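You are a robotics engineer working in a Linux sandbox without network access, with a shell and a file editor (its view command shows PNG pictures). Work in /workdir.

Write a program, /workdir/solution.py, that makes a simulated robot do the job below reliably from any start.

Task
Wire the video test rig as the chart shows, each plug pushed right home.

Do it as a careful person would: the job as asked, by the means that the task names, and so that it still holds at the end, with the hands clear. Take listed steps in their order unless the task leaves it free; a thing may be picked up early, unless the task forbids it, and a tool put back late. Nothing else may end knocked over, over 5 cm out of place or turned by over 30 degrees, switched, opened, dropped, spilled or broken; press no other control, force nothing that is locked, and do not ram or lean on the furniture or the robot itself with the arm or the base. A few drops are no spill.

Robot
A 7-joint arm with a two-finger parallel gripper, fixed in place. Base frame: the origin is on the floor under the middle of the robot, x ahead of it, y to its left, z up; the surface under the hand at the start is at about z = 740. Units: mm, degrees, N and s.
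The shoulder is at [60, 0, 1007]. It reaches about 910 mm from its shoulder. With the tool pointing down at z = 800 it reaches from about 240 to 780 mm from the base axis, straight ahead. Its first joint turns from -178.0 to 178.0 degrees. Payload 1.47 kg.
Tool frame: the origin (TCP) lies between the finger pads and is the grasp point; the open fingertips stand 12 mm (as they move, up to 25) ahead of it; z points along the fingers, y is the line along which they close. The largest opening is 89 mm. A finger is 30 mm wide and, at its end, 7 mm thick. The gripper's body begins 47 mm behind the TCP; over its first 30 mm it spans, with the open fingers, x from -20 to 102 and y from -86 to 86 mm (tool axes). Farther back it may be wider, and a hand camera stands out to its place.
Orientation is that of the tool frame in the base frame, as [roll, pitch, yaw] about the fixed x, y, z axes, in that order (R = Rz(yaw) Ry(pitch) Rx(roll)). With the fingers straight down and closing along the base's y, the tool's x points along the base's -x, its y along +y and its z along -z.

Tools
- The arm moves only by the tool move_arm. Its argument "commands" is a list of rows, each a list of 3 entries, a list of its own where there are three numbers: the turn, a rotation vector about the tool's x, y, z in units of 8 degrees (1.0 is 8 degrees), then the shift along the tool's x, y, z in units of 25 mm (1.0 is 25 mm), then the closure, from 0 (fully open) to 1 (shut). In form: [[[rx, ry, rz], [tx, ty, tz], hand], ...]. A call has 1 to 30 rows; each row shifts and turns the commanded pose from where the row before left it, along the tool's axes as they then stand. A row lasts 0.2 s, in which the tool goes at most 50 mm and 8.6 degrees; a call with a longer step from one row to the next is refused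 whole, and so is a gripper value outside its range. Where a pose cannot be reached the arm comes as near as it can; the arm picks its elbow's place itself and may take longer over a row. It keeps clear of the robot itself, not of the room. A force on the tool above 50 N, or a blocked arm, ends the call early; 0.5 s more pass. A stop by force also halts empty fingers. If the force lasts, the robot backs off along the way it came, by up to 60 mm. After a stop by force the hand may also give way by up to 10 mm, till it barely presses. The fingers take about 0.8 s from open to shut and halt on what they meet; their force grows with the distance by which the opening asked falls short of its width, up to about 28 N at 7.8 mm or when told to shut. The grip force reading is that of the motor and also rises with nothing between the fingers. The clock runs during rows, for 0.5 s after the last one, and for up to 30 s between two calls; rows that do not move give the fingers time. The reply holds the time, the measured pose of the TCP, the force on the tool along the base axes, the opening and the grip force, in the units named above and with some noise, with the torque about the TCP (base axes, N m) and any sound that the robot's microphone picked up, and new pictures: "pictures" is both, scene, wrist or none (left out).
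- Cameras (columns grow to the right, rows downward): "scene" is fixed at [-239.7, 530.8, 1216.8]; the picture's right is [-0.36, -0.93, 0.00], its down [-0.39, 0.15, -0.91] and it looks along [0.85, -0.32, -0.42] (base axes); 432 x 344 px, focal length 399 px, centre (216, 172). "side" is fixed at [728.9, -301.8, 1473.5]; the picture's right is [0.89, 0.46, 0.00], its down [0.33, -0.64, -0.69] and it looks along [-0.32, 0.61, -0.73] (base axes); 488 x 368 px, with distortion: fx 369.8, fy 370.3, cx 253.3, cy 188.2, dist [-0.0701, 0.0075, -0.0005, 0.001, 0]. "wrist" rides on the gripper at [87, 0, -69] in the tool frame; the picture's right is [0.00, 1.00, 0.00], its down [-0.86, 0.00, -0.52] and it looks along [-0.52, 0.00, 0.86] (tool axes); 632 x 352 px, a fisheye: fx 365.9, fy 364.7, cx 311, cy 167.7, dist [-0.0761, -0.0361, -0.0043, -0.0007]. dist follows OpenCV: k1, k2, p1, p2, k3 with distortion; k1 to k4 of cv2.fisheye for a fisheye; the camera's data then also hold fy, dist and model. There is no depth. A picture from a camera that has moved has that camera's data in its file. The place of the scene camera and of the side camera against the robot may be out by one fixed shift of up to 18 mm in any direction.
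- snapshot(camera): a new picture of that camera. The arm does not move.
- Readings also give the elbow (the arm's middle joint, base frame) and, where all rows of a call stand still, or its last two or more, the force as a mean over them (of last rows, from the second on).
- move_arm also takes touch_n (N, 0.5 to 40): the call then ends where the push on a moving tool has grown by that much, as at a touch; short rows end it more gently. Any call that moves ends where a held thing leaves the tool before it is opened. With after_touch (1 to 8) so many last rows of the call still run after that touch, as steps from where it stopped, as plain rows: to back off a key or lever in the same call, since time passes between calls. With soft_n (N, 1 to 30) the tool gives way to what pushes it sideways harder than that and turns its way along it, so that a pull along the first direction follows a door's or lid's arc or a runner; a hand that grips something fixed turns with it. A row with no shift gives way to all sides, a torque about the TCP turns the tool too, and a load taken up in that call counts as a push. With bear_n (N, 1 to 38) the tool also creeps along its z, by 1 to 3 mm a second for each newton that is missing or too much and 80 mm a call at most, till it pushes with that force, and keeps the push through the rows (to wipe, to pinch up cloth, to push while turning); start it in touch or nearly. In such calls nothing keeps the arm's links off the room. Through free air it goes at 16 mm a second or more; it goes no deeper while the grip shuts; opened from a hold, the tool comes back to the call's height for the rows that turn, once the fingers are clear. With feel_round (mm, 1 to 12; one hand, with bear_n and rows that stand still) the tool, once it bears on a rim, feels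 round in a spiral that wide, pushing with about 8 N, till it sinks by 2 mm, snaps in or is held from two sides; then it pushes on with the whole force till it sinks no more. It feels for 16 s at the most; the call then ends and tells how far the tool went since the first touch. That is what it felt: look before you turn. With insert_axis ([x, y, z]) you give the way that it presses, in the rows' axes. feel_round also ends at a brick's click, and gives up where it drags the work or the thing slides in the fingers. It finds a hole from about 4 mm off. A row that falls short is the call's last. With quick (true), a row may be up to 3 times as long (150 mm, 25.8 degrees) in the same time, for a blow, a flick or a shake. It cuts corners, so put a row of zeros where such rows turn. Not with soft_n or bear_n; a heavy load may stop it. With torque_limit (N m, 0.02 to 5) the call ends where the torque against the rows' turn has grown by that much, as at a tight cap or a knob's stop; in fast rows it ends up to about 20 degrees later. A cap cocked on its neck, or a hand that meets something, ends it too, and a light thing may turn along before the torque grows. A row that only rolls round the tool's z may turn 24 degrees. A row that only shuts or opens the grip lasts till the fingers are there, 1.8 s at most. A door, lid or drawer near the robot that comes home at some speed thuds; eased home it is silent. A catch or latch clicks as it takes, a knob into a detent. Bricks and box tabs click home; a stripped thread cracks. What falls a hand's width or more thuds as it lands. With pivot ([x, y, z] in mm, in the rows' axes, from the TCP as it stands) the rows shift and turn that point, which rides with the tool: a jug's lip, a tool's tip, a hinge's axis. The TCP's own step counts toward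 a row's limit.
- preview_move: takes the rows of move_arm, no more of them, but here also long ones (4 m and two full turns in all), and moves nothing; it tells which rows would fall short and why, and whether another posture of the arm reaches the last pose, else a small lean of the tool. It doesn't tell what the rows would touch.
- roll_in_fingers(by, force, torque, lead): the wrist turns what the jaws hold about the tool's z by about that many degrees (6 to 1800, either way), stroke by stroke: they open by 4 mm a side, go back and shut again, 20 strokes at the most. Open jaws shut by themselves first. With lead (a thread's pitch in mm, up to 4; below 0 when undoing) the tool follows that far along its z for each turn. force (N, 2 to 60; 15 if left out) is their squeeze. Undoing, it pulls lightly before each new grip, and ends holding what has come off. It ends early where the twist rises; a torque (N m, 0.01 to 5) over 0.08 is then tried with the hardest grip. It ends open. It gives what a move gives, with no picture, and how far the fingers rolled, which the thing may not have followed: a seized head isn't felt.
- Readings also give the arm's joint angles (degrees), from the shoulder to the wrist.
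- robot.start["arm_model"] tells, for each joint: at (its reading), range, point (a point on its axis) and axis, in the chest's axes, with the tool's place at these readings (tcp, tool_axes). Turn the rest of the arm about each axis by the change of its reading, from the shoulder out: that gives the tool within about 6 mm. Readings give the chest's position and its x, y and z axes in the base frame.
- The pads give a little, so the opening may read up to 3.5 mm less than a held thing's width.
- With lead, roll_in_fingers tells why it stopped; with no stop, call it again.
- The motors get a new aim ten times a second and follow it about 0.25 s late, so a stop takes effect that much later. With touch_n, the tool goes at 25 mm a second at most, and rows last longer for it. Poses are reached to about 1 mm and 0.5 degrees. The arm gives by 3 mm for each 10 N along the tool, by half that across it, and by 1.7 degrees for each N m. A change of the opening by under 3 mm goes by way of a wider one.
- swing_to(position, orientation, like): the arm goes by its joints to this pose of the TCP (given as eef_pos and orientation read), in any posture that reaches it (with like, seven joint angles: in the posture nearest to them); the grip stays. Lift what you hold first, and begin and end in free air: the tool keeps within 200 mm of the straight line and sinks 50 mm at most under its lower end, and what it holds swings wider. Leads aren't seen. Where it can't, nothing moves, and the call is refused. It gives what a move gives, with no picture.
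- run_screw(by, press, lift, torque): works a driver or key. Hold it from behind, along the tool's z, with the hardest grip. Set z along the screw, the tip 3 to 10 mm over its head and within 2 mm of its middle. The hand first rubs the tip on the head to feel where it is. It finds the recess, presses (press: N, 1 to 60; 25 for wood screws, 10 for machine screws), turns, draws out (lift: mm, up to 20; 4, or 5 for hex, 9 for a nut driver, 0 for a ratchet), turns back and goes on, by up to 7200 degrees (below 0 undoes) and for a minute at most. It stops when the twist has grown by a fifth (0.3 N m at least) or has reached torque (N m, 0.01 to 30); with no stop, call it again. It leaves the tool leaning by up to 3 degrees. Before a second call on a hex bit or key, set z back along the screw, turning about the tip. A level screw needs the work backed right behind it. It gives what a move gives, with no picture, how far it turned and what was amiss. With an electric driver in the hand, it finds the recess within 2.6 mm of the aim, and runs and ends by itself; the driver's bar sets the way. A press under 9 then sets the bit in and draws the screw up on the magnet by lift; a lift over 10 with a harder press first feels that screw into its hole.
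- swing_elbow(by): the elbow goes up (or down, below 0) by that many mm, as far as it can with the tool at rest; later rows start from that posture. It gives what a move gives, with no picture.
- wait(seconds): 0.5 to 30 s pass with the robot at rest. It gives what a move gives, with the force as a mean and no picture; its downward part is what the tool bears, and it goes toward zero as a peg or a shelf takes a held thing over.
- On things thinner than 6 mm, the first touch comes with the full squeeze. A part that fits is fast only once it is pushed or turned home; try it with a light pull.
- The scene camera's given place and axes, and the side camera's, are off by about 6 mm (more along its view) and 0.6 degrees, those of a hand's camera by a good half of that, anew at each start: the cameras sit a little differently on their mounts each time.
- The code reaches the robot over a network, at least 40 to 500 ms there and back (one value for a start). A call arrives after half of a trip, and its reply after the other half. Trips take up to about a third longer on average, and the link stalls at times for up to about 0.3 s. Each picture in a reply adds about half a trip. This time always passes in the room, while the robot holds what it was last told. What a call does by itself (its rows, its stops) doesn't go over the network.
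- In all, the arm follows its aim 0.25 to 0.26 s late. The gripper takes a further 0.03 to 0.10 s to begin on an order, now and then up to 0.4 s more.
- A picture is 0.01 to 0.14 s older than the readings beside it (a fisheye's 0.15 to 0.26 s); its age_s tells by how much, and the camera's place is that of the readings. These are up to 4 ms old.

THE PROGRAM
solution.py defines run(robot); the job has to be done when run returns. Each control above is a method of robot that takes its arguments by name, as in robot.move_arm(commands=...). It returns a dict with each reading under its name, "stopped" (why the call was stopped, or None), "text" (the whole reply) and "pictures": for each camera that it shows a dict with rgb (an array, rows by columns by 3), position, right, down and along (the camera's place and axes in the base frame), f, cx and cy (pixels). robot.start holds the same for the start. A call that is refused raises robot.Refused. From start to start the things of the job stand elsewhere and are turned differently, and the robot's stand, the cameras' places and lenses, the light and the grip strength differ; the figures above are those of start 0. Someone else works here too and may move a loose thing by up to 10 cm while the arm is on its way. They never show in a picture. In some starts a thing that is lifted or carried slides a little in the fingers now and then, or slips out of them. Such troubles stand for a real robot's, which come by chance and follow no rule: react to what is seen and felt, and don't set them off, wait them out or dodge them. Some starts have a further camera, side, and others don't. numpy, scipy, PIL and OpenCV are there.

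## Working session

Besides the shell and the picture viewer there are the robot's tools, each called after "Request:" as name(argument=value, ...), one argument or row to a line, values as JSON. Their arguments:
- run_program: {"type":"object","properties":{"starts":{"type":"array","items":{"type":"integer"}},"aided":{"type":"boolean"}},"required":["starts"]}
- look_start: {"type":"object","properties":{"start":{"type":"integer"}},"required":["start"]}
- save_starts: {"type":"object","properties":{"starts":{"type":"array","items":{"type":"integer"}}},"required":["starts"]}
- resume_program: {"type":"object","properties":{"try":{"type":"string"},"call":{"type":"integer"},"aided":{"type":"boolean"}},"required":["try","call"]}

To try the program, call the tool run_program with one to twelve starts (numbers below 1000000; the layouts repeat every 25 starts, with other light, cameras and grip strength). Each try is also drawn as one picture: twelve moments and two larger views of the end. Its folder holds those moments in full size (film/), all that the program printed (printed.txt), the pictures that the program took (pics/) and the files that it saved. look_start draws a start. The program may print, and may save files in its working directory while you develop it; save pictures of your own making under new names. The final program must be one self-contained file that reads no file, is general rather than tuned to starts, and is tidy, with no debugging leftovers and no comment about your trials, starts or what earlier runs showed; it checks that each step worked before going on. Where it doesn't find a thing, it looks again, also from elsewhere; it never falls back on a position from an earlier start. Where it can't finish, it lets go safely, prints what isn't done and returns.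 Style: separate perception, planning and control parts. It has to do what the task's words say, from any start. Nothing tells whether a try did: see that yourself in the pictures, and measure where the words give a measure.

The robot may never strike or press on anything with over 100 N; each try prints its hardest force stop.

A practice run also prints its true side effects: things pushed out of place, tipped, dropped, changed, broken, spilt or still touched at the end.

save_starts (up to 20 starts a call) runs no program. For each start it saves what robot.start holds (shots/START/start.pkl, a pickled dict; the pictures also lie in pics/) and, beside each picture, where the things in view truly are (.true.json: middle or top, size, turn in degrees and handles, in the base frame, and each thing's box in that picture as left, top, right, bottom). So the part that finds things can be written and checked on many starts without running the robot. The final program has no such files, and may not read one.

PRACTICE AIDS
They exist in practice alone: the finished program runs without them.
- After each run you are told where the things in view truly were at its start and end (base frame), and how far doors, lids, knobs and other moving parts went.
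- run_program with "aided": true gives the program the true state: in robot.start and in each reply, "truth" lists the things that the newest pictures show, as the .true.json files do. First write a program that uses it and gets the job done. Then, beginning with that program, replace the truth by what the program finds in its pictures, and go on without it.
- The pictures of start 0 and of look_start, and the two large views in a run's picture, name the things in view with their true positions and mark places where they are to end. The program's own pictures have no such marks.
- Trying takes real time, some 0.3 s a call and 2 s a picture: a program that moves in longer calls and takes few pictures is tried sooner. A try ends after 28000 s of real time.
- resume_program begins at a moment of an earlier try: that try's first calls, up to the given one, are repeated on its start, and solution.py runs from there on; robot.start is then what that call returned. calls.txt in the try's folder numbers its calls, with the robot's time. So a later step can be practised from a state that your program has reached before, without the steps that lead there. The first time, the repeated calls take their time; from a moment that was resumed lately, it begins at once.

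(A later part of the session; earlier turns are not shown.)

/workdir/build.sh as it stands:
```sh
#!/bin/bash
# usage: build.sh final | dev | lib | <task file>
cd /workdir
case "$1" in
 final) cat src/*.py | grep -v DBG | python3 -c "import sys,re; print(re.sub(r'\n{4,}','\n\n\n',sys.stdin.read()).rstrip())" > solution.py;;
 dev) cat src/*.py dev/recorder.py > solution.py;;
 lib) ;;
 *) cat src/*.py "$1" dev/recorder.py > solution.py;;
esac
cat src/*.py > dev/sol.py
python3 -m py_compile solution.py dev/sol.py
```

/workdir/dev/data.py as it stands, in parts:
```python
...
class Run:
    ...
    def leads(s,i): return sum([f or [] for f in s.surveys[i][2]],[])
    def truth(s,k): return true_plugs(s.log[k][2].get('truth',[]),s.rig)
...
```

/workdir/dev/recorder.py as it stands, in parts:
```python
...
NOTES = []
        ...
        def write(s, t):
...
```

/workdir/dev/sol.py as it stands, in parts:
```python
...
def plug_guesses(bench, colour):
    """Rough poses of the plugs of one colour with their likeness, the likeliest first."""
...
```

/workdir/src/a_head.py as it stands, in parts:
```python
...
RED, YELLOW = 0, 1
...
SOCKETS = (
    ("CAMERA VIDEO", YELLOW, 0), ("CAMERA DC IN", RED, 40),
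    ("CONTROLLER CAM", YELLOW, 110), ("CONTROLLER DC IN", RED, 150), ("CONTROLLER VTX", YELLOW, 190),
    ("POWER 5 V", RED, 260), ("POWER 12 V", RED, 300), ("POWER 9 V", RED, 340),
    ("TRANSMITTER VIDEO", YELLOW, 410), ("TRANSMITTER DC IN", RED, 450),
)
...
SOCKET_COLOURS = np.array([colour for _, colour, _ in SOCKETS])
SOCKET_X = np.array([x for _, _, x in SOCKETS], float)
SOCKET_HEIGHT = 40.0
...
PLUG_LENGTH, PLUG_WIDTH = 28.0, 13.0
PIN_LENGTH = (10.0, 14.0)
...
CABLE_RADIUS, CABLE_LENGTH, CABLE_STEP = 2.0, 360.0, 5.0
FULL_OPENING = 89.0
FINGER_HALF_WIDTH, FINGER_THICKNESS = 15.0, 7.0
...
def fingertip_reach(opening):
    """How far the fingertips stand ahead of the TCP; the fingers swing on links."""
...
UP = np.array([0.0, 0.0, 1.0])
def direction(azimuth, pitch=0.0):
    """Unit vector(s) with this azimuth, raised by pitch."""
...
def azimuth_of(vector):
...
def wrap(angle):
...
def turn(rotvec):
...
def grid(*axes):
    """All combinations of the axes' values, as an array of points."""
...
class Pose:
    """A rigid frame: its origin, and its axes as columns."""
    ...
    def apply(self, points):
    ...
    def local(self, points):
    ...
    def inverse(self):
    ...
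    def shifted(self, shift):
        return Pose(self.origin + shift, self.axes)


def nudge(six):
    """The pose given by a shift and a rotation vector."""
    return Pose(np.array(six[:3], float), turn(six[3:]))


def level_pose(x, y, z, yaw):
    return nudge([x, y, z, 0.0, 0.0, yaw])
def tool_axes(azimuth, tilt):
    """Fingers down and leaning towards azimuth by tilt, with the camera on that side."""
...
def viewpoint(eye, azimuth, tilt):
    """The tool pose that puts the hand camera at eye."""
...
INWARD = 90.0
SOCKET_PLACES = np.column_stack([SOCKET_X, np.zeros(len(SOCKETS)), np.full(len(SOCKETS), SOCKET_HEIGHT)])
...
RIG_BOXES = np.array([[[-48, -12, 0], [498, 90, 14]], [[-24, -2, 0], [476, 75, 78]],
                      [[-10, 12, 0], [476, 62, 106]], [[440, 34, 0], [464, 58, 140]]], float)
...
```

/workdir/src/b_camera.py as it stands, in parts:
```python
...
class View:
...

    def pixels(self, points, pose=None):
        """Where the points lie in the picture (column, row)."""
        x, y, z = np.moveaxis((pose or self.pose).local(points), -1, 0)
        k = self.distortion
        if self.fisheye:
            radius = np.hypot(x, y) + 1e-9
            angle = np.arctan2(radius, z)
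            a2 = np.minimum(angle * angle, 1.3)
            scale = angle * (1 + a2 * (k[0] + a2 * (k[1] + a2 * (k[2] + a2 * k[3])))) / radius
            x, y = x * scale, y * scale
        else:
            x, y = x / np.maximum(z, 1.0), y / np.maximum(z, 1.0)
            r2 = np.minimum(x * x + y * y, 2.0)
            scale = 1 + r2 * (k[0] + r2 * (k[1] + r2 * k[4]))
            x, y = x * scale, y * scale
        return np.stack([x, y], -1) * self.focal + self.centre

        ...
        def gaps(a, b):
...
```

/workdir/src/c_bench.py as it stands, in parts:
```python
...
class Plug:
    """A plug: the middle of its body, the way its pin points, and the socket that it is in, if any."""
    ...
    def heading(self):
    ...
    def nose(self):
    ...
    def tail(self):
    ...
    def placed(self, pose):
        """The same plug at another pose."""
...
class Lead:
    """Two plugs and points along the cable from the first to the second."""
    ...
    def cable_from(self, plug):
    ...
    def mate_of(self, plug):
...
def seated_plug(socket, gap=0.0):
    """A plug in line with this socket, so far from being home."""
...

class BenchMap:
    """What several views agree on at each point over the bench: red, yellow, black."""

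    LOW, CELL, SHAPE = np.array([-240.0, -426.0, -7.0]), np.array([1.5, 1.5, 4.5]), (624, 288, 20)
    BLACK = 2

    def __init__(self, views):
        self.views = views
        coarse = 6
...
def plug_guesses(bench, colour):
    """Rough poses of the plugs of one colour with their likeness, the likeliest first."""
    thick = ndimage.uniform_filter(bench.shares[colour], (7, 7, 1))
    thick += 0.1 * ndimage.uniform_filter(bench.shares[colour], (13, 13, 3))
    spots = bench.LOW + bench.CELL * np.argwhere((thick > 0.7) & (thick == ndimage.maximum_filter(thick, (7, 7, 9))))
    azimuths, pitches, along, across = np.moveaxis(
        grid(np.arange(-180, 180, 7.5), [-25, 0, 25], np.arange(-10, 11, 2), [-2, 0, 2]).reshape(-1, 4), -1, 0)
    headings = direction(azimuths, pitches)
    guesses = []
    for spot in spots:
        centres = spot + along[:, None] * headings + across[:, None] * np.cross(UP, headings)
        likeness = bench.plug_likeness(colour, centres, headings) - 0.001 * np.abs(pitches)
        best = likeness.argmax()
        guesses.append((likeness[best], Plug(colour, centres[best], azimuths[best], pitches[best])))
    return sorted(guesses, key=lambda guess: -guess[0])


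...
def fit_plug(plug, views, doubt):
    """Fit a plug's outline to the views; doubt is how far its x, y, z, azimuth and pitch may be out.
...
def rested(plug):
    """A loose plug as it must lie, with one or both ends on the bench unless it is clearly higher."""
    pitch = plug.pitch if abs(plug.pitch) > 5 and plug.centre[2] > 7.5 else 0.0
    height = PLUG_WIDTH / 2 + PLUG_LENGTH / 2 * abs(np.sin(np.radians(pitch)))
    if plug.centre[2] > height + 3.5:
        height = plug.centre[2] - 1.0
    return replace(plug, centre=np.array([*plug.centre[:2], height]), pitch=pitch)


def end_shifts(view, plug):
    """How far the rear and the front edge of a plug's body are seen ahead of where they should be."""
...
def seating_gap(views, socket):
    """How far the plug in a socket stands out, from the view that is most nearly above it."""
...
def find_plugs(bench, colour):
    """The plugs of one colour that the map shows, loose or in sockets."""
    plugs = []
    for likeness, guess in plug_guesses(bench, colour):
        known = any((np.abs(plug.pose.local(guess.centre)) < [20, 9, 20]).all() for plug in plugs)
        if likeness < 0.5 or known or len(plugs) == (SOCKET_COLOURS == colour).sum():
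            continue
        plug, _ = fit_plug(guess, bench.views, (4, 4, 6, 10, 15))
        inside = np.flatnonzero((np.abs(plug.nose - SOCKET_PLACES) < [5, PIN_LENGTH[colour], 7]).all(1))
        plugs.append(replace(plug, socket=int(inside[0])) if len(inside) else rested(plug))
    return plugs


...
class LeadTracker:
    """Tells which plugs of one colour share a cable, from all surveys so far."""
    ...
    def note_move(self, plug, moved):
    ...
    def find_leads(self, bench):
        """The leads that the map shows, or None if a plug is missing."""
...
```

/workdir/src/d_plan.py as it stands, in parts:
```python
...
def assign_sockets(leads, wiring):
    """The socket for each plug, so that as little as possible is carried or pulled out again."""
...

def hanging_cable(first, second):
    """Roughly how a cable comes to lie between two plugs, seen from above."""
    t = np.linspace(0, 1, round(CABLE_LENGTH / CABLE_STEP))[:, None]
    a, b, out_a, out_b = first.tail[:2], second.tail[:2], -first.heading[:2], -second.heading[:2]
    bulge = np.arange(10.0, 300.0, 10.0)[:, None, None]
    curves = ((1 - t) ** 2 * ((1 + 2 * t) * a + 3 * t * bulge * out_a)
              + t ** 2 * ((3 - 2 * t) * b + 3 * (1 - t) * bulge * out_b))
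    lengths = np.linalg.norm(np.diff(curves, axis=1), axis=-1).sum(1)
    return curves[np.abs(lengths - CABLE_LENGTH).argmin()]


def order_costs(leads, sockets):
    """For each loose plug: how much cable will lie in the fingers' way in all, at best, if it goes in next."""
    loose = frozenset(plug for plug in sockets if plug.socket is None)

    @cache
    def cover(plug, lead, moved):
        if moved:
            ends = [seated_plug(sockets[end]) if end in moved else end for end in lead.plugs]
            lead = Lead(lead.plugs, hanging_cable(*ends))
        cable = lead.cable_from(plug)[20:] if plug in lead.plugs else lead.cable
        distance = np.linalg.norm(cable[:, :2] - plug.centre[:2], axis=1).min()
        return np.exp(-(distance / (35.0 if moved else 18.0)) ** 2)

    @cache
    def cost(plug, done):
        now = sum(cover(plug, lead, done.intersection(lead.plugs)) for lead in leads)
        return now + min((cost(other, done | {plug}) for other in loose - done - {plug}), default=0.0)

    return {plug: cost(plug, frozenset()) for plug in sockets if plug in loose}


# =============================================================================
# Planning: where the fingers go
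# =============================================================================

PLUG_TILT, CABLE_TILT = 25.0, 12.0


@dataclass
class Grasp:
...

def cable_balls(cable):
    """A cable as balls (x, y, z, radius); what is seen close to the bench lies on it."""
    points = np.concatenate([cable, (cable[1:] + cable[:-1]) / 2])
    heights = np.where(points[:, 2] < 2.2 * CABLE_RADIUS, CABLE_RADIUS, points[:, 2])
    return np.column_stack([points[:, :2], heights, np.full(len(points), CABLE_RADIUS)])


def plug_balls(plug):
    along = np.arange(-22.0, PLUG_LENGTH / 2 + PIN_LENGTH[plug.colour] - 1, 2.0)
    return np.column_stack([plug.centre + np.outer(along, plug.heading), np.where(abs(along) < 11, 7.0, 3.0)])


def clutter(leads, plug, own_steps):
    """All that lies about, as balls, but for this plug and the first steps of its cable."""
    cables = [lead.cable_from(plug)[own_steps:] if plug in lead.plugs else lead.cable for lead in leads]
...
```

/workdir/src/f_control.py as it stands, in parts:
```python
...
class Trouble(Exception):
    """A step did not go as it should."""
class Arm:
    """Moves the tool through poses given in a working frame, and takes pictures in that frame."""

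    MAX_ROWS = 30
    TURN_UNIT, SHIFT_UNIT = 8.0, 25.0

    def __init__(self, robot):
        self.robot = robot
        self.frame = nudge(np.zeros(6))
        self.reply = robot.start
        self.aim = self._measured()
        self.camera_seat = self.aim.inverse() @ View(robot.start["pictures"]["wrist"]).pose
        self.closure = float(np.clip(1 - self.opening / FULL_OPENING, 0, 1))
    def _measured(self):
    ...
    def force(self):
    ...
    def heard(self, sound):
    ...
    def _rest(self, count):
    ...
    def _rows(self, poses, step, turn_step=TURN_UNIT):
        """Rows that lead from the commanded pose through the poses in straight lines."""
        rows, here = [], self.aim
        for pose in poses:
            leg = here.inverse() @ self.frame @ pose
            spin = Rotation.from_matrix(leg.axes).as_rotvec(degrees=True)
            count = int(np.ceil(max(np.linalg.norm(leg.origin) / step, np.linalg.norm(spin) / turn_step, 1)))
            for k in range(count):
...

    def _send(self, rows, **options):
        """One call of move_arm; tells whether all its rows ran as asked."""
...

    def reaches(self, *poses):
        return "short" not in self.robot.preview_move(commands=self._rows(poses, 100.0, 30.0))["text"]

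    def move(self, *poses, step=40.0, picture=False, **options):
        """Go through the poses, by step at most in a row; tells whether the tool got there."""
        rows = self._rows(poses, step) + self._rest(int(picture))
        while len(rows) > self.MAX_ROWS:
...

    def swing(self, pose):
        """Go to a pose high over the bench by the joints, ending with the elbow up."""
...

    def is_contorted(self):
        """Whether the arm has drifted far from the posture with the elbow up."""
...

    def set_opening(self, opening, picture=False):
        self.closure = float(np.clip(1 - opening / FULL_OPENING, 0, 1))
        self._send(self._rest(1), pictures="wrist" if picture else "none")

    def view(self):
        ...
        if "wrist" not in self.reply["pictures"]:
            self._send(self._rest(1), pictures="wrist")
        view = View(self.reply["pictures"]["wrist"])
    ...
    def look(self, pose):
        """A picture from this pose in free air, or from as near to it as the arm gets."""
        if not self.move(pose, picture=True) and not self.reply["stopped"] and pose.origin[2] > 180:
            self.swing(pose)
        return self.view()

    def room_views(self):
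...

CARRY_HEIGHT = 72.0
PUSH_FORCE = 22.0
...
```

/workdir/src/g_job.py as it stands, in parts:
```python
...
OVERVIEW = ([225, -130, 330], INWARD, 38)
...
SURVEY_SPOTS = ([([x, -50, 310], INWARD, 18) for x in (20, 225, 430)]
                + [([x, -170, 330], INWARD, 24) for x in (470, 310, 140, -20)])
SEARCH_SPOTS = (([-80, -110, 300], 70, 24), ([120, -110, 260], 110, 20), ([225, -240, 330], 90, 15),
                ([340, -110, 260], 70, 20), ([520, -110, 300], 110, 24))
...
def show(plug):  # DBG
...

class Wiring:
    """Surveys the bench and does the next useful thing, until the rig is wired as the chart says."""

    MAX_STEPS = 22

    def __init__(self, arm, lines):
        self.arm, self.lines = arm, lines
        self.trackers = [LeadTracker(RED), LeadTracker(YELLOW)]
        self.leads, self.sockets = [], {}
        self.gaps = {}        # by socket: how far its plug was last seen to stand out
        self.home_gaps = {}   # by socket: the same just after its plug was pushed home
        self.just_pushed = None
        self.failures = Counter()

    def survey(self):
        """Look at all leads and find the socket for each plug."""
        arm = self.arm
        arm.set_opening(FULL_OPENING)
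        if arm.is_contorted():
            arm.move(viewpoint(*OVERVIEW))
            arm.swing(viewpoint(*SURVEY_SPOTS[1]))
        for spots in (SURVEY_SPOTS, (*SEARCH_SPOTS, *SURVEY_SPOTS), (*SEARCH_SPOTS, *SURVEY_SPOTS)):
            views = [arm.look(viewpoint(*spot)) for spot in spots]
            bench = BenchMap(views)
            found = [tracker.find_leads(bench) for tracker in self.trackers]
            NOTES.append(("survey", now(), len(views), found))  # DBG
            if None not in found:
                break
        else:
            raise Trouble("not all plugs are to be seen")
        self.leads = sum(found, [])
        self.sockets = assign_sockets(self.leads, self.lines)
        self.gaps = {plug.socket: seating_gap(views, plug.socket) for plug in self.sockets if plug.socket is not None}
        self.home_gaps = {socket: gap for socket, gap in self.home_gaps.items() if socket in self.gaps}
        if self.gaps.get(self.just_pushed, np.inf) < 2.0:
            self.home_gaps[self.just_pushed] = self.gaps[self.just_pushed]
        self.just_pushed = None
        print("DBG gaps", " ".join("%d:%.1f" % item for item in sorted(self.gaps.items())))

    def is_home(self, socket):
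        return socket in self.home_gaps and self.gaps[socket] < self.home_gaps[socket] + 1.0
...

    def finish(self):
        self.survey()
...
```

```bash
cd /workdir && mkdir -p old && cp -r src old/src_010 && python3 - <<'E'
import re
p='src/d_plan.py'; s=open(p).read()
head=s[:s.index('def hanging_cable')]
s=head+'''def hanging_cable(first, second):
    """Roughly how a cable comes to lie between two plugs, seen from above."""
    t = np.linspace(0, 1, round(CABLE_LENGTH / CABLE_STEP))[:, None]
    a, b, out_a, out_b = first.tail[:2], second.tail[:2], -first.heading[:2], -second.heading[:2]
    bulge = np.arange(10.0, 300.0, 10.0)[:, None, None]
    curves = ((1 - t) ** 2 * ((1 + 2 * t) * a + 3 * t * bulge * out_a)
              + t ** 2 * ((3 - 2 * t) * b + 3 * (1 - t) * bulge * out_b))
    lengths = np.linalg.norm(np.diff(curves, axis=1), axis=-1).sum(1)
    return curves[np.abs(lengths - CABLE_LENGTH).argmin()]


def order_costs(leads, sockets):
    """For each loose plug: how much will lie in the fingers' way in all, at best, if it goes in next."""
    loose = frozenset(plug for plug in sockets if plug.socket is None)

    @cache
    def cover(plug, lead, moved):
        if moved:
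            ends = [seated_plug(sockets[end]) if end in moved else end for end in lead.plugs]
            lead = Lead(lead.plugs, hanging_cable(*ends))
        cable = lead.cable_from(plug)[20:] if plug in lead.plugs else lead.cable
        distance = np.linalg.norm(cable[:, :2] - plug.centre[:2], axis=1).min()
        # A cable can be pushed aside, but a seated plug cannot.
        fences = [np.linalg.norm((seated_plug(sockets[end]).centre - plug.centre)[:2]) for end in moved]
        return np.exp(-(distance / (35.0 if moved else 18.0)) ** 2) + 15 * np.exp(-(np.array(fences) / 42) ** 2).sum()

    @cache
    def cost(plug, done):
        now = sum(cover(plug, lead, done.intersection(lead.plugs)) for lead in leads)
        waiting = len(done) * np.interp(plug.centre[1], [-160, -80, -40], [0.0, 0.05, 0.3])
        return now + waiting + min((cost(other, done | {plug}) for other in loose - done - {plug}), default=0.0)

    return {plug: cost(plug, frozenset()) for plug in sockets if plug in loose}


# =============================================================================
# Planning: where the fingers go
# =============================================================================

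PLUG_TILT, CABLE_TILT = 25.0, 12.0

# How far ahead of a grasp and to its left the fingers may come down, to sweep cables aside on their way to it.
ENTRIES = grid(np.arange(0, 41, 8), np.arange(-24, 25, 4), [0]).reshape(-1, 3)


@dataclass
class Grasp:
    """A pose of the tool, the opening and the entry to come down with, and how clear of things that is."""
    pose: Pose
    opening: float
    entry: tuple = (0.0, 0.0, 0.0)
    room: float = 0.0

    def offset(self, steps):
        """The shift for so many mm ahead, to the left and up."""
        return level_pose(0, 0, 0, azimuth_of(self.pose.axes[:, 0])).apply(steps)


def lead_of(plug, leads):
    return next(lead for lead in leads if plug in lead.plugs)


def clutter(leads, plug, own_steps):
    """All that lies about, as balls, but for this plug and the first steps of its cable."""
    cables = [lead.cable_from(plug)[own_steps:] if plug in lead.plugs else lead.cable for lead in leads]
    others = [other for lead in leads for other in lead.plugs if other is not plug]
    return np.concatenate([*map(cable_balls, cables), plug_balls(*others)])


def finger_room(pose, opening, balls, entries):
    """For each entry, how far the balls keep from fingers that come straight down there; negative if they meet."""
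    heel = pose.apply([-FINGER_HALF_WIDTH, 0, fingertip_reach(opening)])
    x, y, z = np.moveaxis(level_pose(*heel, azimuth_of(pose.axes[:, 0])).local(balls[:, :3]) - entries[:, None], -1, 0)
    sin, cos = pose.axes[2, 0], -pose.axes[2, 2]
    beside = np.abs(y) - opening / 2 - FINGER_THICKNESS - 0.5 - 0.2 * np.maximum(z - 10, 0)
    below, behind, ahead = x * sin - z * cos, -x * cos - z * sin, x - 2 * FINGER_HALF_WIDTH * cos
    return (np.max([beside, below + 1.5, behind, ahead], 0) - balls[:, 3]).min(1, initial=np.inf)


def clear_of_rig(pose, opening, shifts=(0, 0, 0)):
    """Whether the fingers, the gripper's body and the camera keep off the rig, after each of the shifts."""
    fingers = grid([-15, 0, 15], np.linspace(-1, 1, 5) * (opening / 2 + 9), [0, 25])
    body = grid([-20, 0, 25], np.linspace(-86, 86, 11), [-47])
    camera = grid(np.linspace(25, 102, 6), np.linspace(-60, 60, 8), [-47])
    points = pose.apply(np.concatenate([part.reshape(-1, 3) for part in (fingers, body, camera)]))
    points = (points + np.array(shifts)[..., None, :])[..., None, :]
    return ~((points > RIG_BOXES[:, 0]) & (points < RIG_BOXES[:, 1])).all(-1).any((-1, -2))


def close_up_poses(plug):
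    """Poses of the open hand for pictures of a plug from both sides and from above."""
    above = hold_pose(replace(plug, pitch=0.0)).shifted(75 * UP)
    across = np.linspace(-110, 110, 11)[:, None] * above.axes[:, 1]
    while not clear_of_rig(above, FULL_OPENING, across + [0, 15, -15]).all():
        above = above.shifted(10 * UP)
    return [above.shifted(across[0]), above.shifted(across[-1]), above]


class Surroundings:
    """What stands in the way of fingers that reach for a plug or for the first steps of its cable."""

    def __init__(self, plug, leads, own_steps):
        balls = clutter(leads, plug, own_steps)
        balls = balls[np.linalg.norm(balls[:, :2] - plug.centre[:2], axis=1) < 80 + CABLE_STEP * own_steps]
        high = balls[:, 2] > plug.centre[2] + 12
        self.overhead, self.low = balls[high], balls[~high]
        self.fixed = plug_balls(*[other for lead in leads for other in lead.plugs if other.socket is not None])

    def way_in(self, pose, opening):
        """The grasp at this pose with its best entry, and its merit."""
        def room(balls, entries):
            return finger_room(pose, opening, balls, entries)

        grasp, in_line = Grasp(pose, opening), ENTRIES * [1, 0, 0]
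        rooms = np.minimum(room(self.overhead, ENTRIES), room(self.low, in_line))
        for stage in (ENTRIES, in_line, np.zeros((1, 3))):
            clear = (room(self.fixed, stage) > 1.0) & clear_of_rig(pose, opening, grasp.offset(stage))
            rooms = np.where(clear, rooms, -np.inf)
        merits = np.minimum(rooms, 2.5) - np.abs(ENTRIES) @ [0.11, 0.05, 0]
        best = merits.argmax()
        return merits[best], replace(grasp, entry=ENTRIES[best], room=rooms[best])


def hold_pose(plug, ahead=0.0, aside=0.0, raised=0.0):
    """The tool's pose to hold a plug with its nose ahead of the fingertips and its underside below them."""
    axes = tool_axes(0.0, PLUG_TILT)
    toe, heel = (axes @ [x, 0, fingertip_reach(PLUG_WIDTH)] for x in (FINGER_HALF_WIDTH, -FINGER_HALF_WIDTH))
    origin = [PLUG_LENGTH / 2 - 4.0 + ahead - toe[0], aside, 2.0 + raised - PLUG_WIDTH / 2 - heel[2]]
    return plug.pose @ Pose(np.array(origin), axes)


def plan_grasp(plug, leads):
    """The best grasp of a loose plug that will do to push it into a socket."""
    in_line = np.abs(plug.pose.local(lead_of(plug, leads).cable_from(plug)[:7])[:, 1]) < 12
    surroundings = Surroundings(plug, leads, max(in_line.sum(), 3))
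    options = []
    for ahead, raised, (opening, aside) in itertools.product(
            (0, -3), (0, 1.5), ((24, 0), (21, 1.5), (21, -1.5), (18, 0))):
        merit, grasp = surroundings.way_in(hold_pose(plug, ahead, aside, raised), opening)
        options.append((merit + 0.4 * ahead - 0.6 * raised + 0.15 * opening, grasp))
    return max(options, key=lambda option: option[0])[1]


def plan_tugs(plug, leads):
    """Grasps of a plug at any angle, or of the cable just behind it, that will do to draw it along; best first."""
    cable = lead_of(plug, leads).cable_from(plug)[:18]
    surroundings = Surroundings(plug, leads, len(cable))
    own = np.concatenate([plug_balls(plug), cable_balls(cable)])
    options = []
    for point, azimuth, tilt in itertools.product((plug.centre, plug.centre - 9 * plug.heading, *cable[1:12:2]),
                                                  range(-90, 270, 15), (CABLE_TILT, PLUG_TILT)):
        heel = [*point[:2], max(point[2] - 6, 0)] - 6 * direction(azimuth)
        x, y, _ = level_pose(*heel, azimuth).local(own[:, :3]).T
        opening = 2 * (np.abs(y) + own[:, 3])[(x > -4) & (x < 33)].max() + 7
        if opening < 60:
            axes = tool_axes(azimuth, tilt)
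            pose = Pose(heel - axes @ [-FINGER_HALF_WIDTH, 0, fingertip_reach(0)], axes)
            merit, grasp = surroundings.way_in(pose, opening)
            merit -= 0.08 * opening + 0.06 * np.linalg.norm(point - plug.centre) + 0.015 * abs(azimuth - INWARD)
            options.append((merit, grasp))
    return [grasp for merit, grasp in sorted(options, key=lambda option: -option[0]) if merit > -np.inf]


def way_out(plug, grasp, leads):
    """The shift after which a held plug can rise without hooking a cable."""
    aside = grasp.offset([0, grasp.entry[1], 0])
    x, y, z = plug.pose.shifted(aside).local(clutter(leads, plug, 7)[:, :3]).T
    length = PLUG_LENGTH / 2 + PIN_LENGTH[plug.colour] + 5
    over_pin = (x > 8) & (x < length) & (np.abs(y) < 8) & (z > 0)
    return aside - (length + 3 - x[over_pin]).max(initial=0.0) * direction(plug.azimuth)


def free_spot(plug, near, leads):
    """Where to leave a plug so that it is easy to take again."""
    lead = lead_of(plug, leads)
    middle = np.clip(near[0], SOCKET_X[0], SOCKET_X[-1])
    spots = grid(middle + np.arange(-50, 51, 10), np.arange(-190, -99, 10), [PLUG_WIDTH / 2]).reshape(-1, 3)
    others = cKDTree(clutter(leads, plug, len(lead.cable) // 2)[:, :2])
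    room = np.min([others.query(spots[:, :2] + [0, along])[0] for along in (-15, 0, 15)], 0)
    stretch = np.maximum(np.linalg.norm(spots - lead.mate_of(plug).centre, axis=1) - 240, 0)
    return spots[(np.minimum(room, 22) - 0.12 * np.linalg.norm(spots - near, axis=1) - 0.2 * stretch).argmax()]
'''
open(p,'w').write(s+'\n\n')

p='src/c_bench.py'; s=open(p).read()
s=s.replace('''class BenchMap:''','''def cable_balls(cable):
    """A cable as balls (x, y, z, radius); what is seen close to the bench lies on it."""
    points = np.concatenate([cable, (cable[1:] + cable[:-1]) / 2])
    heights = np.where(points[:, 2] < 2.2 * CABLE_RADIUS, CABLE_RADIUS, points[:, 2])
    return np.column_stack([points[:, :2], heights, np.full(len(points), CABLE_RADIUS)])


def plug_balls(*plugs):
    """Plugs with their boots and pins as balls (x, y, z, radius)."""
    return np.array([[*(plug.centre + along * plug.heading), 7.0 if abs(along) < 11 else 3.0] for plug in plugs
                     for along in np.arange(-22, PLUG_LENGTH / 2 + PIN_LENGTH[plug.colour] - 1, 2)]).reshape(-1, 4)


class BenchMap:''')
s=s.replace('''abs(plug.pitch) > 5 and plug.centre[2] > 7.5 else 0.0''','''abs(plug.pitch) > 3 and plug.centre[2] > 7.0 else 0.0''')
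s=s.replace('''height + 3.5:
        height = plug.centre[2] - 1.0''','''height + 1.5:
        height = plug.centre[2]''')
s=s.replace('''        plug, _ = fit_plug(guess, bench.views, (4, 4, 6, 10, 15))
''','''        plug, _ = fit_plug(guess, bench.views, (4, 4, 6, 10, 15))
''')
open(p,'w').write(s)

p='src/b_camera.py'; s=open(p).read()
s=s.replace('''    def pixels(self, points, pose=None):''','''    def hide(self, balls, margin):
        """Mark the pixels that these balls (x, y, z, radius) cover as telling nothing."""
        sizes = (balls[:, 3] + margin) * self.focal[0] / np.linalg.norm(balls[:, :3] - self.pose.origin, axis=1)
        for (column, row), size in zip(self.pixels(balls[:, :3]), sizes):
            cv2.circle(self.clear, (round(column), round(row)), round(size), 0.0, -1)

    def pixels(self, points, pose=None):''')
open(p,'w').write(s)

p='src/a_head.py'; s=open(p).read()
s=s.replace('''        return Pose(self.origin + shift, self.axes)
''','''        return Pose(self.origin + shift, self.axes)

    def turned(self, rotvec, pivot):
        return Pose(pivot + turn(rotvec) @ (self.origin - pivot), turn(rotvec) @ self.axes)

    @property
    def spin(self):
        return Rotation.from_matrix(self.axes).as_rotvec(degrees=True)
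''')
open(p,'w').write(s)

p='src/f_control.py'; s=open(p).read()
s=s.replace("    MAX_ROWS = 30\n","    MAX_ROWS, SETTLING_ROWS = 30, 6\n")
s=s.replace("            spin = Rotation.from_matrix(leg.axes).as_rotvec(degrees=True)\n","            spin = leg.spin\n")
s=s.replace("self._rest(int(picture))","self._rest(self.SETTLING_ROWS if picture else 0)")
s=s.replace('''    def reaches(self''','''    def _correct_aim(self, share):
        """Put this share of the tool's lag in free air down to an error in the commanded pose."""
        lag = self.aim.inverse() @ self._measured()
        self.aim = self.aim @ nudge(share * np.concatenate([lag.origin, lag.spin]))

    def distance_to(self, pose):
        return float(np.linalg.norm(self.pose.origin - pose.origin))

    def reaches(self''')
s=s.replace('''    def swing(self''','''    def move_exactly(self, *poses, **options):
        """Like move, and then make up for the last mm or two that the arm leaves."""
        arrived = self.move(*poses, **options)
        for _ in range(3):
            if arrived and self.distance_to(poses[-1]) > 0.9:
                self._correct_aim(0.9)
                arrived = self.move(poses[-1], **options)
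        return arrived

    def swing(self''')
s=s.replace('''    def set_opening(self, opening, picture=False):''','''    def set_opening(self, opening):''')
s=s.replace('''self._send(self._rest(1), pictures="wrist" if picture else "none")''','''self._send(self._rest(1))''')
s=s.replace('''self._send(self._rest(1), pictures="wrist")''','''self._send(self._rest(self.SETTLING_ROWS), pictures="wrist")''')
s=s.replace('''            self.swing(pose)
        return self.view()''','''            self.swing(pose)
        self._correct_aim(0.25)
        return self.view()''')
s=s[:s.index('CARRY_HEIGHT =')]+'''CARRY_HEIGHT = 62.0
PUSH_FORCE = 24.0
HOME_GAP = 1.2

# Where the pin is tried round a socket's middle (to the right, up), in order.
PROBES = ((0, 0), (0, 2), (0, -2), (1.8, 1), (-1.8, 1), (1.8, -1), (-1.8, -1), (0, 4), (0, -4), (0, 6),
          (1.8, 3), (-1.8, 3), (1.8, -3), (-1.8, -3), (0, -6))


class Hold:
    """A plug between the fingers, which shut on it here."""

    def __init__(self, arm, plug):
        arm.set_opening(0)
        view, tool = arm.view(), arm.pose
        if abs(arm.opening - PLUG_WIDTH) > 1.6:
            raise Trouble(f"the fingers shut to {arm.opening:.1f} mm, which is not a plug's width")
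        centre = tool.apply(tool.local(plug.centre) * [1, 0, 1])
        plug = replace(plug, centre=centre, azimuth=azimuth_of(tool.axes[:, 0]))
        self.arm, self.ends = arm, end_shifts(view, plug)
        print("DBG hold", arm.opening, self.ends, arm.force)
        along = min(self.ends, key=abs)
        self.ends -= along
        self.taken = replace(plug, centre=centre + along * plug.heading)
        self.in_tool = tool.inverse() @ self.taken.pose

    @property
    def plug(self):
        return self.taken.placed(self.arm.pose @ self.in_tool)

    def tool_for(self, plug):
        """The tool's pose that brings the held plug to this one's place."""
        return plug.pose @ self.in_tool.inverse()

    def check_grip(self):
        if abs(self.arm.opening - PLUG_WIDTH) > 2.0:
            raise Trouble("the plug has slipped out of the fingers")

    def slide(self):
        """How far the plug's rear and front edge have moved in the picture since it was taken."""
        self.check_grip()
        return end_shifts(self.arm.view(), self.plug) - self.ends


def come_down(arm, grasp):
    """Lower the open fingers at the grasp's entry, and slide them gently to the grasp from there."""
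    ahead, aside, _ = grasp.entry

    def at(*steps):
        return grasp.pose.shifted(grasp.offset(steps))

    arm.set_opening(grasp.opening)
    height = max(arm.pose.origin[2] - grasp.pose.origin[2], 55)
    arm.move(at(ahead, aside, height), at(ahead, aside, 50), step=20)
    if arm.move_exactly(at(ahead, aside, 14), at(ahead, 0, 14), step=5, touch_n=5):
        arm.move_exactly(at(ahead, 0, 1.5), grasp.pose, step=3, touch_n=4)
    print("DBG down", arm.pose.origin - grasp.pose.origin, bool(arm.reply["stopped"]), arm.force)
    if arm.distance_to(grasp.pose) > 2.8:
        raise Trouble(f"the fingers stopped {arm.distance_to(grasp.pose):.0f} mm short of their place")


def carry(hold, target, first_shift=(0, 0, 0)):
    """Lift the held plug over the other leads and bring it down to the target; tells whether it got there."""
    arm, rise = hold.arm, CARRY_HEIGHT - hold.plug.centre[2]
    free, end = arm.pose.shifted(first_shift), hold.tool_for(target)
    return (arm.move(arm.pose.shifted(2 * UP), free.shifted(5 * UP), free.shifted(15 * UP), step=8)
            and arm.move(free.shifted(rise * UP), end.shifted((CARRY_HEIGHT - target.centre[2]) * UP), end,
                         step=15, picture=True))


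def probe(hold, socket, right, up):
    """Try the pin lightly at this offset from the socket's middle; tells whether it went in."""
    arm, pin = hold.arm, PIN_LENGTH[SOCKET_COLOURS[socket]]
    outside, inside = (hold.tool_for(seated_plug(socket, gap)).shifted([right, 0, up]) for gap in (pin + 3, 4.5))
    arm.move_exactly(arm.pose.shifted([0, outside.origin[1] - arm.pose.origin[1], 0]), outside, step=8)
    arm.move(inside, step=1.5, touch_n=5)
    slid = hold.slide()[0]
    print("DBG probe", right, up, hold.plug.nose - SOCKET_PLACES[socket], arm.force, round(slid, 1))
    if abs(slid) > 3:
        raise Trouble("the plug has slid in the fingers")
    return hold.plug.tip[1] + slid > 1.8


def push_home(hold, socket):
    """Push a plug whose pin is in its socket, leaning it up and down if it jams; tells whether it is home."""
    arm, start, tip = hold.arm, hold.arm.pose, hold.plug.tip
    # A hole that is felt too high means that the plug droops in the fingers.
    rise = tip[2] - SOCKET_HEIGHT
    droop = np.degrees(rise / np.linalg.norm(tip - hold.plug.centre)) if abs(rise) > 1.5 else 0.0
    for lean in np.copysign(1, rise) * np.array([0, 6, -6, 12, -12]):
        leant = start.turned([droop + lean, 0, 0], tip)
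        arm.move(leant)
        arm.move(leant.shifted([0, 8 - hold.plug.nose[1], 1.5]), step=1.0, touch_n=PUSH_FORCE)
        snapped = arm.heard("snap")
        print("DBG push", snapped, hold.plug.nose, arm.force, bool(arm.reply["stopped"]), round(droop + lean))
        if arm.force[1] < -6:
            arm.move(arm.pose.shifted([0, 1.0, 0]))
        gap = seating_gap([arm.view()], socket)
        print("DBG pushed", socket, round(gap, 1), hold.plug.nose, arm.force)
        if gap < (2 * HOME_GAP if snapped else HOME_GAP):
            return True
        if gap > PIN_LENGTH[SOCKET_COLOURS[socket]] - 2:
            break
    return False


def insert(hold, socket):
    """Feel for the socket's hole and push the plug home."""
    jams = 0
    for right, up in PROBES:
        if jams < 2 and probe(hold, socket, right, up):
            if push_home(hold, socket):
                return
            jams += 1
    raise Trouble("the plug did not go into its socket")


def let_go(arm):
    """Open the fingers a little and draw them away upward."""
    if arm.closure == 1.0:
        arm.set_opening(arm.opening + 12)
    away = arm.pose.shifted(-30 * arm.pose.axes[:, 2])
    arm.move(away, away.shifted(max(170 - away.origin[2], 0) * UP), step=20)


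def lay_down(hold, spot):
    """Take the held plug away from the rig and set it on the bench."""
    arm, lying = hold.arm, Plug(hold.plug.colour, spot, INWARD)
    if hold.plug.tip[1] > -15:
        arm.move(arm.pose.shifted([0, -15 - hold.plug.tip[1], 0]), step=3)
    carry(hold, replace(lying, centre=spot + 25 * UP))
    arm.move(arm.pose.shifted((spot[2] - hold.plug.centre[2]) * UP), step=3, touch_n=4)


def tug(arm, grasp, plug, spot):
    """Pinch a plug or its cable, draw the plug over the bench to the spot and turn it towards the rig."""
    arm.move(grasp.pose.shifted(150 * UP))
    come_down(arm, grasp)
    arm.set_opening(0)
    print("DBG pinch", arm.opening, arm.pose.origin - grasp.pose.origin, arm.force)
    if arm.opening < CABLE_RADIUS / 2:
        raise Trouble("the fingers shut on nothing")
    lifted = grasp.pose.shifted(5 * UP)
    moved = lifted.shifted((spot - plug.centre) * [1, 1, 0])
    turned = moved.turned(np.clip(wrap(INWARD - plug.azimuth), -70, 70) * UP, spot)
    end = turned if clear_of_rig(turned, arm.opening) and arm.reaches(moved, turned) else moved
    arm.move(lifted, moved, end, end.shifted(-3 * UP), step=5, touch_n=5)


'''
open(p,'w').write(s)

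p='src/g_job.py'; s=open(p).read()
a=s.index('class Wiring'); 
s=s[:a]+'''class Wiring:
    """Surveys the bench and does the next useful thing, until the rig is wired as the chart says."""

    MAX_STEPS = 20

    def __init__(self, arm, lines):
        self.arm, self.lines = arm, lines
        self.trackers = [LeadTracker(RED), LeadTracker(YELLOW)]
        self.leads = []
        self.sockets = {}       # by plug: the socket that it belongs in
        self.gaps = {}          # by filled socket: how far its plug stands out
        self.tries = Counter()  # by socket: how often its plug has been reached for

    def survey(self):
        """Look at all leads and find the socket for each plug."""
        arm = self.arm
        arm.set_opening(FULL_OPENING)
        if arm.is_contorted():
            arm.move(viewpoint(*OVERVIEW))
            arm.swing(viewpoint(*SURVEY_SPOTS[1]))
        for spots in (SURVEY_SPOTS, (*SEARCH_SPOTS, *SURVEY_SPOTS), (*SEARCH_SPOTS, *SURVEY_SPOTS)):
            views = [arm.look(viewpoint(*spot)) for spot in spots]
            bench = BenchMap(views)
            found = [tracker.find_leads(bench) for tracker in self.trackers]
            NOTES.append(("survey", now(), len(views), found))  # DBG
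            if None not in found:
                break
        else:
            raise Trouble("not all plugs are to be seen")
        self.leads = sum(found, [])
        self.sockets = assign_sockets(self.leads, self.lines)
        self.gaps = {plug.socket: seating_gap(views, plug.socket) for plug in self.sockets if plug.socket is not None}
        print("DBG gaps", " ".join("%d:%.1f" % item for item in sorted(self.gaps.items())))

    def open_sockets(self):
        """The sockets that do not yet have the right plug right home."""
        done = [socket for plug, socket in self.sockets.items() if plug.socket == socket and self.gaps[socket] < HOME_GAP + 0.4]
        return [socket for socket in range(len(SOCKETS)) if socket not in done]

    def look_closely(self, plug):
        """Make a loose plug's pose exact, from pictures taken close to it."""
        views = [self.arm.look(pose) for pose in close_up_poses(plug)]
        for view in views:
            view.hide(clutter(self.leads, plug, 4), 1.5)
        seen, _ = fit_plug(plug, views, (3, 3, 4, 6, 10))
        shown = fit_plug(seen, views[-1:], (0.3, 0.3, 0.1, 0.5, 0.1))[1]
        print("DBG close", show(seen), round(shown, 2))
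        if shown < 0.65 or np.linalg.norm(seen.centre[:2] - plug.centre[:2]) > 5:
            raise Trouble("the plug is no longer where it was seen")
        seen = rested(seen)
        plug.centre, plug.azimuth, plug.pitch = seen.centre, seen.azimuth, seen.pitch

    def plug_in(self, plug):
        arm, socket = self.arm, self.sockets[plug]
        print("DBG plug_in", show(plug), "->", socket)
        self.look_closely(plug)
        grasp = plan_grasp(plug, self.leads)
        print("DBG grasp", plug.pose.local(grasp.pose.origin) - plug.pose.local(hold_pose(plug).origin), grasp.opening, grasp.entry, round(grasp.room, 1), way_out(plug, grasp, self.leads))
        if grasp.room == -np.inf:
            raise Trouble("there is no room for the fingers")
        come_down(arm, grasp)
        hold = Hold(arm, plug)
        try:
            arrived = carry(hold, seated_plug(socket, PIN_LENGTH[plug.colour] + 18), way_out(plug, grasp, self.leads))
            print("DBG carried", hold.slide(), arm.opening, arm.force)
            if np.abs(hold.slide()).min() > 2.0:
                raise Trouble("the plug has slid in the fingers")
            if not arrived:
                raise Trouble("the plug could not be carried all the way")
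            insert(hold, socket)
        except Trouble:
            if arm.opening > CABLE_RADIUS:
                lay_down(hold, free_spot(plug, hold.plug.centre, self.leads))
            raise
        finally:
            self.trackers[plug.colour].note_move(plug, hold.plug)

    def take_seated(self, socket):
        plug = seated_plug(socket, max(self.gaps[socket], 0.0))
        self.arm.move(hold_pose(plug).shifted(120 * UP))
        come_down(self.arm, Grasp(hold_pose(plug, ahead=-1.0, raised=-3.0), 24.0))
        return Hold(self.arm, plug)

    def push_again(self, socket):
        print("DBG push_again", socket)
        push_home(self.take_seated(socket), socket)

    def unplug(self, plug):
        print("DBG unplug", plug.socket)
        hold = self.take_seated(plug.socket)
        lay_down(hold, free_spot(plug, plug.centre, self.leads))
        self.trackers[plug.colour].note_move(plug, hold.plug)

    def draw_out(self, plug):
        """Draw a plug that cannot be taken where it lies into the open; each time by another grasp."""
        print("DBG draw_out", show(plug))
        spot = free_spot(plug, plug.centre, self.leads)
        for grasp in plan_tugs(plug, self.leads)[2 * (self.tries[self.sockets[plug]] - 1):][:30]:
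            if self.arm.reaches(grasp.pose.shifted(150 * UP), grasp.pose):
                print("DBG tug", plug.pose.local(grasp.pose.origin), round(azimuth_of(grasp.pose.axes[:, 0])), round(grasp.opening), grasp.entry, round(grasp.room, 1), spot)
                return tug(self.arm, grasp, plug, spot)
        raise Trouble("a plug is out of reach")

    def can_take(self, plug):
        grasp = plan_grasp(plug, self.leads)
        return grasp.room > -2.0 and self.arm.reaches(grasp.pose.shifted(75 * UP), grasp.pose)

    def fetch_next(self):
        """Plug in the loose plug that is best taken now, or draw it out first."""
        costs = order_costs(self.leads, self.sockets)
        easy = {plug: self.can_take(plug) for plug in sorted(costs, key=costs.get)[:3]}
        plug = min(easy, key=lambda plug: costs[plug] + 0.3 * self.tries[self.sockets[plug]] - 0.7 * easy[plug])
        self.tries[self.sockets[plug]] += 1
        if easy[plug] and self.tries[self.sockets[plug]] % 3:
            self.plug_in(plug)
        else:
            self.draw_out(plug)

    def take_step(self):
        misplaced = [plug for plug, socket in self.sockets.items() if plug.socket not in (None, socket)]
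        proud = [socket for socket in self.open_sockets() if socket in self.gaps]
        try:
            if misplaced:
                self.unplug(misplaced[0])
            elif proud:
                self.push_again(proud[0])
            else:
                self.fetch_next()
        except Trouble as trouble:
            print(f"Looking again: {trouble}.")
        let_go(self.arm)

'''+s[s.index('    def finish(self)'):]
open(p,'w').write(s)
E
./build.sh dev && cd dev && cat > t14.py <<'E'
from data import *
for name,i in (('010_start12',9),('010_start12',14),('010_start12',17),('010_start12',20),('010_start7',9),('010_start7',12),('010_start10',13),('010_start10',15),('010_start5',3),('010_start5',9),('010_start5',12),('010_start13',9)):
    R=Run(name); L=R.leads(i)
    for l in L:
        for p in l.plugs:
            if p.socket is None:
                t=time.time(); g=plan_grasp(p,L); s=f'{name[4:]} {i} {show(p)} {p.pose.local(g.pose.origin)-p.pose.local(hold_pose(p).origin)} o{g.opening} e{g.entry} r{g.room:.1f} out{way_out(p,g,L).round()} {time.time()-t:.2f}s'
                if g.room<2 or np.any(g.entry): print(s)
                if g.room<0 or abs(wrap(p.azimuth-90))>100:
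                    t=time.time(); T=plan_tugs(p,L); print('   tugs',len(T),f'{time.time()-t:.1f}s',free_spot(p,p.centre,L),*[f'\n      {p.pose.local(g.pose.apply([-9,0,25])).round()} az{azimuth_of(g.pose.axes[:,0]):.0f} t{np.degrees(np.arcsin(g.pose.axes[2,0])):.0f} o{g.opening:.0f} e{g.entry} r{g.room:.1f}' for g in T[:5:2]])
E
python3 t14.py
```

```text
start12 9 R [209.5 -55.8   6.5] az 95.7 p 0.0 [0. 0. 0.] o18 e[ 0. -8.  0.] r2.5 out[8. 1. 0.] 0.07s
start12 9 Y [ 339.1 -124.2    8.3] az 32.7 p -7.4 [0. 0. 0.] o24 e[ 32. -16.   0.] r2.3 out[  9. -13.   0.] 0.06s
start12 14 R [204.3 -54.4   6.5] az 64.3 p 0.0 [0. 0. 0.] o24 e[  0. -24.   0.] r-inf out[ 22. -10.   0.] 0.06s
   tugs 129 0.7s [ 174.31 -100.      6.5 ] 
      [-59.  -4.  -4.] az75 t25 o14 e[ 0. 12.  0.] r3.7 
      [-49.  -2.  -4.] az75 t25 o20 e[ 0. 20.  0.] r2.3 
      [-58.  -4.  -4.] az90 t25 o27 e[ 0. 16.  0.] r3.8
start12 17 R [ 92.7 -49.5   6.5] az 124.0 p 0.0 [0. 0. 0.] o24 e[  0. -24.   0.] r-inf out[33. -5.  0.] 0.06s
   tugs 111 0.7s [  82.71 -100.      6.5 ] 
      [-77.   7.  -5.] az-75 t12 o14 e[8. 4. 0.] r2.1 
      [-68.   4.  -5.] az-75 t12 o13 e[24.  0.  0.] r2.3 
      [-77.   7.  -4.] az-75 t25 o14 e[16.  4.  0.] r2.1
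start7 9 Y [ 326.1 -104.2    9.2] az 47.1 p -11.0 [ 0.  -1.5  0. ] o21 e[ 40. -24.   0.] r0.8 out[ 18. -16.   0.] 0.06s
start7 12 Y [214.9 -28.7  10.1] az 144.0 p -14.9 [0. 0. 0.] o24 e[  0. -24.   0.] r-inf out[14. 19.  0.] 0.06s
   tugs 52 0.7s [ 194.87 -100.      6.5 ] 
      [-37.   6.   0.] az135 t25 o25 e[ 0. 24.  0.] r3.7 
      [-56.   3.  21.] az150 t25 o25 e[0. 0. 0.] r3.5 
      [-44.   8.   7.] az135 t25 o31 e[ 0. 24.  0.] r2.7
start10 13 Y [-23.2 -54.6   6.5] az 117.9 p 0.0 [-0.   1.5  0. ] o21 e[ 8. 24.  0.] r4.6 out[-21. -11.   0.] 0.06s
start10 13 Y [270.1 -49.7   6.5] az 118.4 p 0.0 [0.  1.5 0. ] o21 e[ 0. -4.  0.] r-8.7 out[ 13. -16.   0.] 0.06s
   tugs 116 0.7s [ 270.08 -100.      6.5 ] 
      [-29.  -1.  -4.] az-60 t12 o15 e[  8. -24.   0.] r-1.3 
      [-78.   3.  -4.] az105 t25 o13 e[  0. -12.   0.] r-2.9 
      [-57.  -1.  -5.] az-75 t12 o12 e[40.  0.  0.] r1.6
start10 15 Y [-22.  -54.7   6.5] az 116.1 p 0.0 [-0.   1.5  0. ] o21 e[ 8. 24.  0.] r4.4 out[-22. -11.   0.] 0.06s
   tugs 184 0.6s [ 500.  -190.     6.5] 
      [ 0. -0. -4.] az60 t12 o21 e[0. 0. 0.] r79.9 
      [ 0.  0. -4.] az75 t12 o26 e[0. 0. 0.] r68.3 
      [-9. -0. -4.] az60 t12 o21 e[0. 0. 0.] r70.9
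start5 3 R [216.1 -21.8   9.9] az 40.3 p -14.2 [0. 0. 0.] o24 e[  0. -24.   0.] r-inf out[ 16. -18.   0.] 0.05s
   tugs 46 0.6s [ 216.13 -100.      6.5 ] 
      [-67. -21. -10.] az90 t25 o19 e[0. 8. 0.] r-0.9 
      [-61. -16. -15.] az75 t25 o16 e[ 0. 12.  0.] r-1.6 
      [-67. -21. -11.] az75 t12 o20 e[ 0. 12.  0.] r-1.9
start5 3 Y [  26.2 -178.5    6.5] az 73.3 p 0.0 [0. 0. 0.] o24 e[16.  0.  0.] r2.6 out[0. 0. 0.] 0.05s
start5 9 R [218.3 -21.7  13.8] az 41.7 p -31.4 [0. 0. 0.] o24 e[  0. -24.   0.] r-inf out[ -0. -32.   0.] 0.06s
   tugs 55 0.6s [ 178.27 -110.      6.5 ] 
      [-50. -11. -17.] az-75 t12 o21 e[  8. -16.   0.] r1.4 
      [-54. -16. -24.] az-60 t25 o24 e[  8. -20.   0.] r1.6 
      [-54. -16. -23.] az-75 t25 o22 e[  0. -12.   0.] r-0.4
start5 12 R [339.9 -61.    8.1] az 27.9 p -6.7 [0. 0. 0.] o24 e[  0. -24.   0.] r-inf out[ 11. -21.   0.] 0.06s
   tugs 101 0.7s [ 289.86 -100.      6.5 ] 
      [-39.  -2.  -6.] az30 t25 o15 e[0. 4. 0.] r2.9 
      [-48.  -3. -10.] az45 t25 o24 e[0. 0. 0.] r4.7 
      [-57.  -5. -12.] az45 t25 o19 e[0. 0. 0.] r10.5
start5 12 R [192.8 -47.7   9.6] az 115.5 p -12.9 [0. 0. 0.] o24 e[  0. -24.   0.] r-inf out[22. 10.  0.] 0.06s
   tugs 122 0.7s [ 182.75 -100.      6.5 ] 
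      [-67.  -7.  -8.] az135 t25 o15 e[0. 0. 0.] r2.6 
      [-58.  -3.  -5.] az120 t25 o19 e[0. 0. 0.] r1.9 
      [-58.  -3.  -5.] az135 t25 o22 e[0. 0. 0.] r1.7
start13 9 R [237.2 -91.1   6.5] az 57.9 p 0.0 [0. 0. 0.] o24 e[ 8. -8.  0.] r4.1 out[ 7. -4.  0.] 0.06s
start13 9 R [121.9 -80.2   7.8] az 50.7 p 5.4 [-0.  -1.5  0. ] o21 e[  0. -24.   0.] r-7.5 out[ 19. -15.   0.] 0.06s
   tugs 164 0.7s [ 141.94 -120.      6.5 ] 
      [-59.  -4.   1.] az60 t25 o13 e[0. 0. 0.] r-2.2 
      [-49.  -2.  -2.] az90 t12 o51 e[ 0. 20.  0.] r0.6 
      [-40.  -1.  -1.] az60 t25 o21 e[ 0. 20.  0.] r-2.0
```

```bash
cd /workdir/dev && cat > t15.py <<'E'
from data import *
for name,idx in (('010_start5',(3,12,15,16,17,18)),('010_start12',(9,14,17,22)),('010_start7',(9,13,22)),('010_start10',(13,18)),('010_start8',(9,10)),('010_start9',(14,20))):
    R=Run(name)
    for i in idx:
        B=R.bench(i); k,n=R.surveys[i][:2]; T=sum([R.truth(j) for j in [j for j in R.pics if j<=k][-n:]],[])
        out=[]
        for c in (0,1):
            good=[];bad=[];used=[]
            for l,g in plug_guesses(B,c):
                if any((np.abs(p.pose.local(g.centre)) < [20, 9, 20]).all() for p in used): continue
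                used.append(g)
                d=min(np.linalg.norm((t[1]-g.centre)*[1,1,.5]) for t in T if t[0]==c)
                if d<7: good.append(round(l,2))
                else: bad.append((round(l,2),*g.centre.round()))
            out.append(f'{len(good)} {np.array(good[-2:])} ghost {np.array(bad[:1])}')
        print(name[4:],i,*out)
E
python3 t15.py
```

```text
start5 3 6 [0.84 0.74] ghost [[  0.58  57.   -57.    60.  ]] 4 [0.89 0.81] ghost [[ 0.43 -6.    2.   24.  ]]
start5 12 6 [0.85 0.68] ghost [[  0.57 448.   -16.    78.  ]] 4 [0.85 0.83] ghost []
start5 15 6 [0.84 0.6 ] ghost [[  0.57 447.   -18.    78.  ]] 4 [0.85 0.83] ghost []
start5 16 6 [0.8  0.56] ghost [[  0.62  36.   -16.    78.  ]] 4 [0.87 0.86] ghost [[  0.6   1.  -18.   78. ]]
start5 17 6 [0.85 0.54] ghost [[  0.57 448.   -16.    78.  ]] 4 [0.85 0.85] ghost []
start5 18 6 [0.82 0.57] ghost [[  0.62  38.   -17.    78.  ]] 4 [0.86 0.83] ghost [[  0.59   1.   -14.    78.  ]]
start12 9 6 [0.82 0.73] ghost [[  0.62  36.   -17.    78.  ]] 4 [0.79 0.69] ghost [[  0.59   1.   -14.    78.  ]]
start12 14 6 [0.86 0.83] ghost [[  0.58  36.   -17.    78.  ]] 4 [0.9  0.87] ghost [[  0.58  -0.   -14.    78.  ]]
start12 17 6 [0.83 0.78] ghost [[  0.54 290.   -16.    78.  ]] 4 [0.86 0.85] ghost []
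start12 22 6 [0.88 0.83] ghost [[  0.56 290.   -18.    78.  ]] 4 [0.89 0.86] ghost []
start7 9 6 [0.84 0.83] ghost [[  0.6 291.  -17.   78. ]] 4 [0.85 0.83] ghost []
start7 13 6 [0.83 0.82] ghost [[  0.61 291.   -19.    78.  ]] 4 [0.87 0.83] ghost []
start7 22 6 [0.85 0.84] ghost [[  0.59 289.   -21.    78.  ]] 4 [0.85 0.84] ghost []
start10 13 6 [0.79 0.74] ghost [[  0.59  36.   -17.    78.  ]] 4 [0.78 0.64] ghost [[  0.47  -6.   -52.    29.  ]]
start10 18 6 [0.82 0.81] ghost [[  0.59  38.   -17.    78.  ]] 4 [0.79 0.67] ghost []
start8 9 6 [0.85 0.81] ghost [[  0.55  38.   -14.    78.  ]] 4 [0.84 0.82] ghost []
start8 10 6 [0.86 0.8 ] ghost [[  0.55  38.   -18.    78.  ]] 4 [0.86 0.84] ghost []
start9 14 6 [0.86 0.85] ghost [[  0.61 286.   -16.    78.  ]] 4 [0.87 0.87] ghost []
start9 20 6 [0.87 0.86] ghost [[  0.66 288.   -18.    78.  ]] 4 [0.88 0.86] ghost [[  0.6   1.  -14.   78. ]]
```

```bash
cd /workdir && python3 - <<'E'
p='src/c_bench.py'; s=open(p).read()
s=s.replace('''        guesses.append((likeness[best], Plug(''','''        # A plug that is neither on the bench nor level with the sockets is more likely a trick of perspective.
        afloat = np.interp(spot[2], [15, 24, 31, 36, 46, 60], [0, 0.08, 0.08, 0, 0, 0.25])
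        guesses.append((likeness[best] - afloat, Plug(''')
s=s.replace("likeness < 0.5 or known","likeness < 0.47 or known")
open(p,'w').write(s)
E
./build.sh dev
```

```text
(no output)
```

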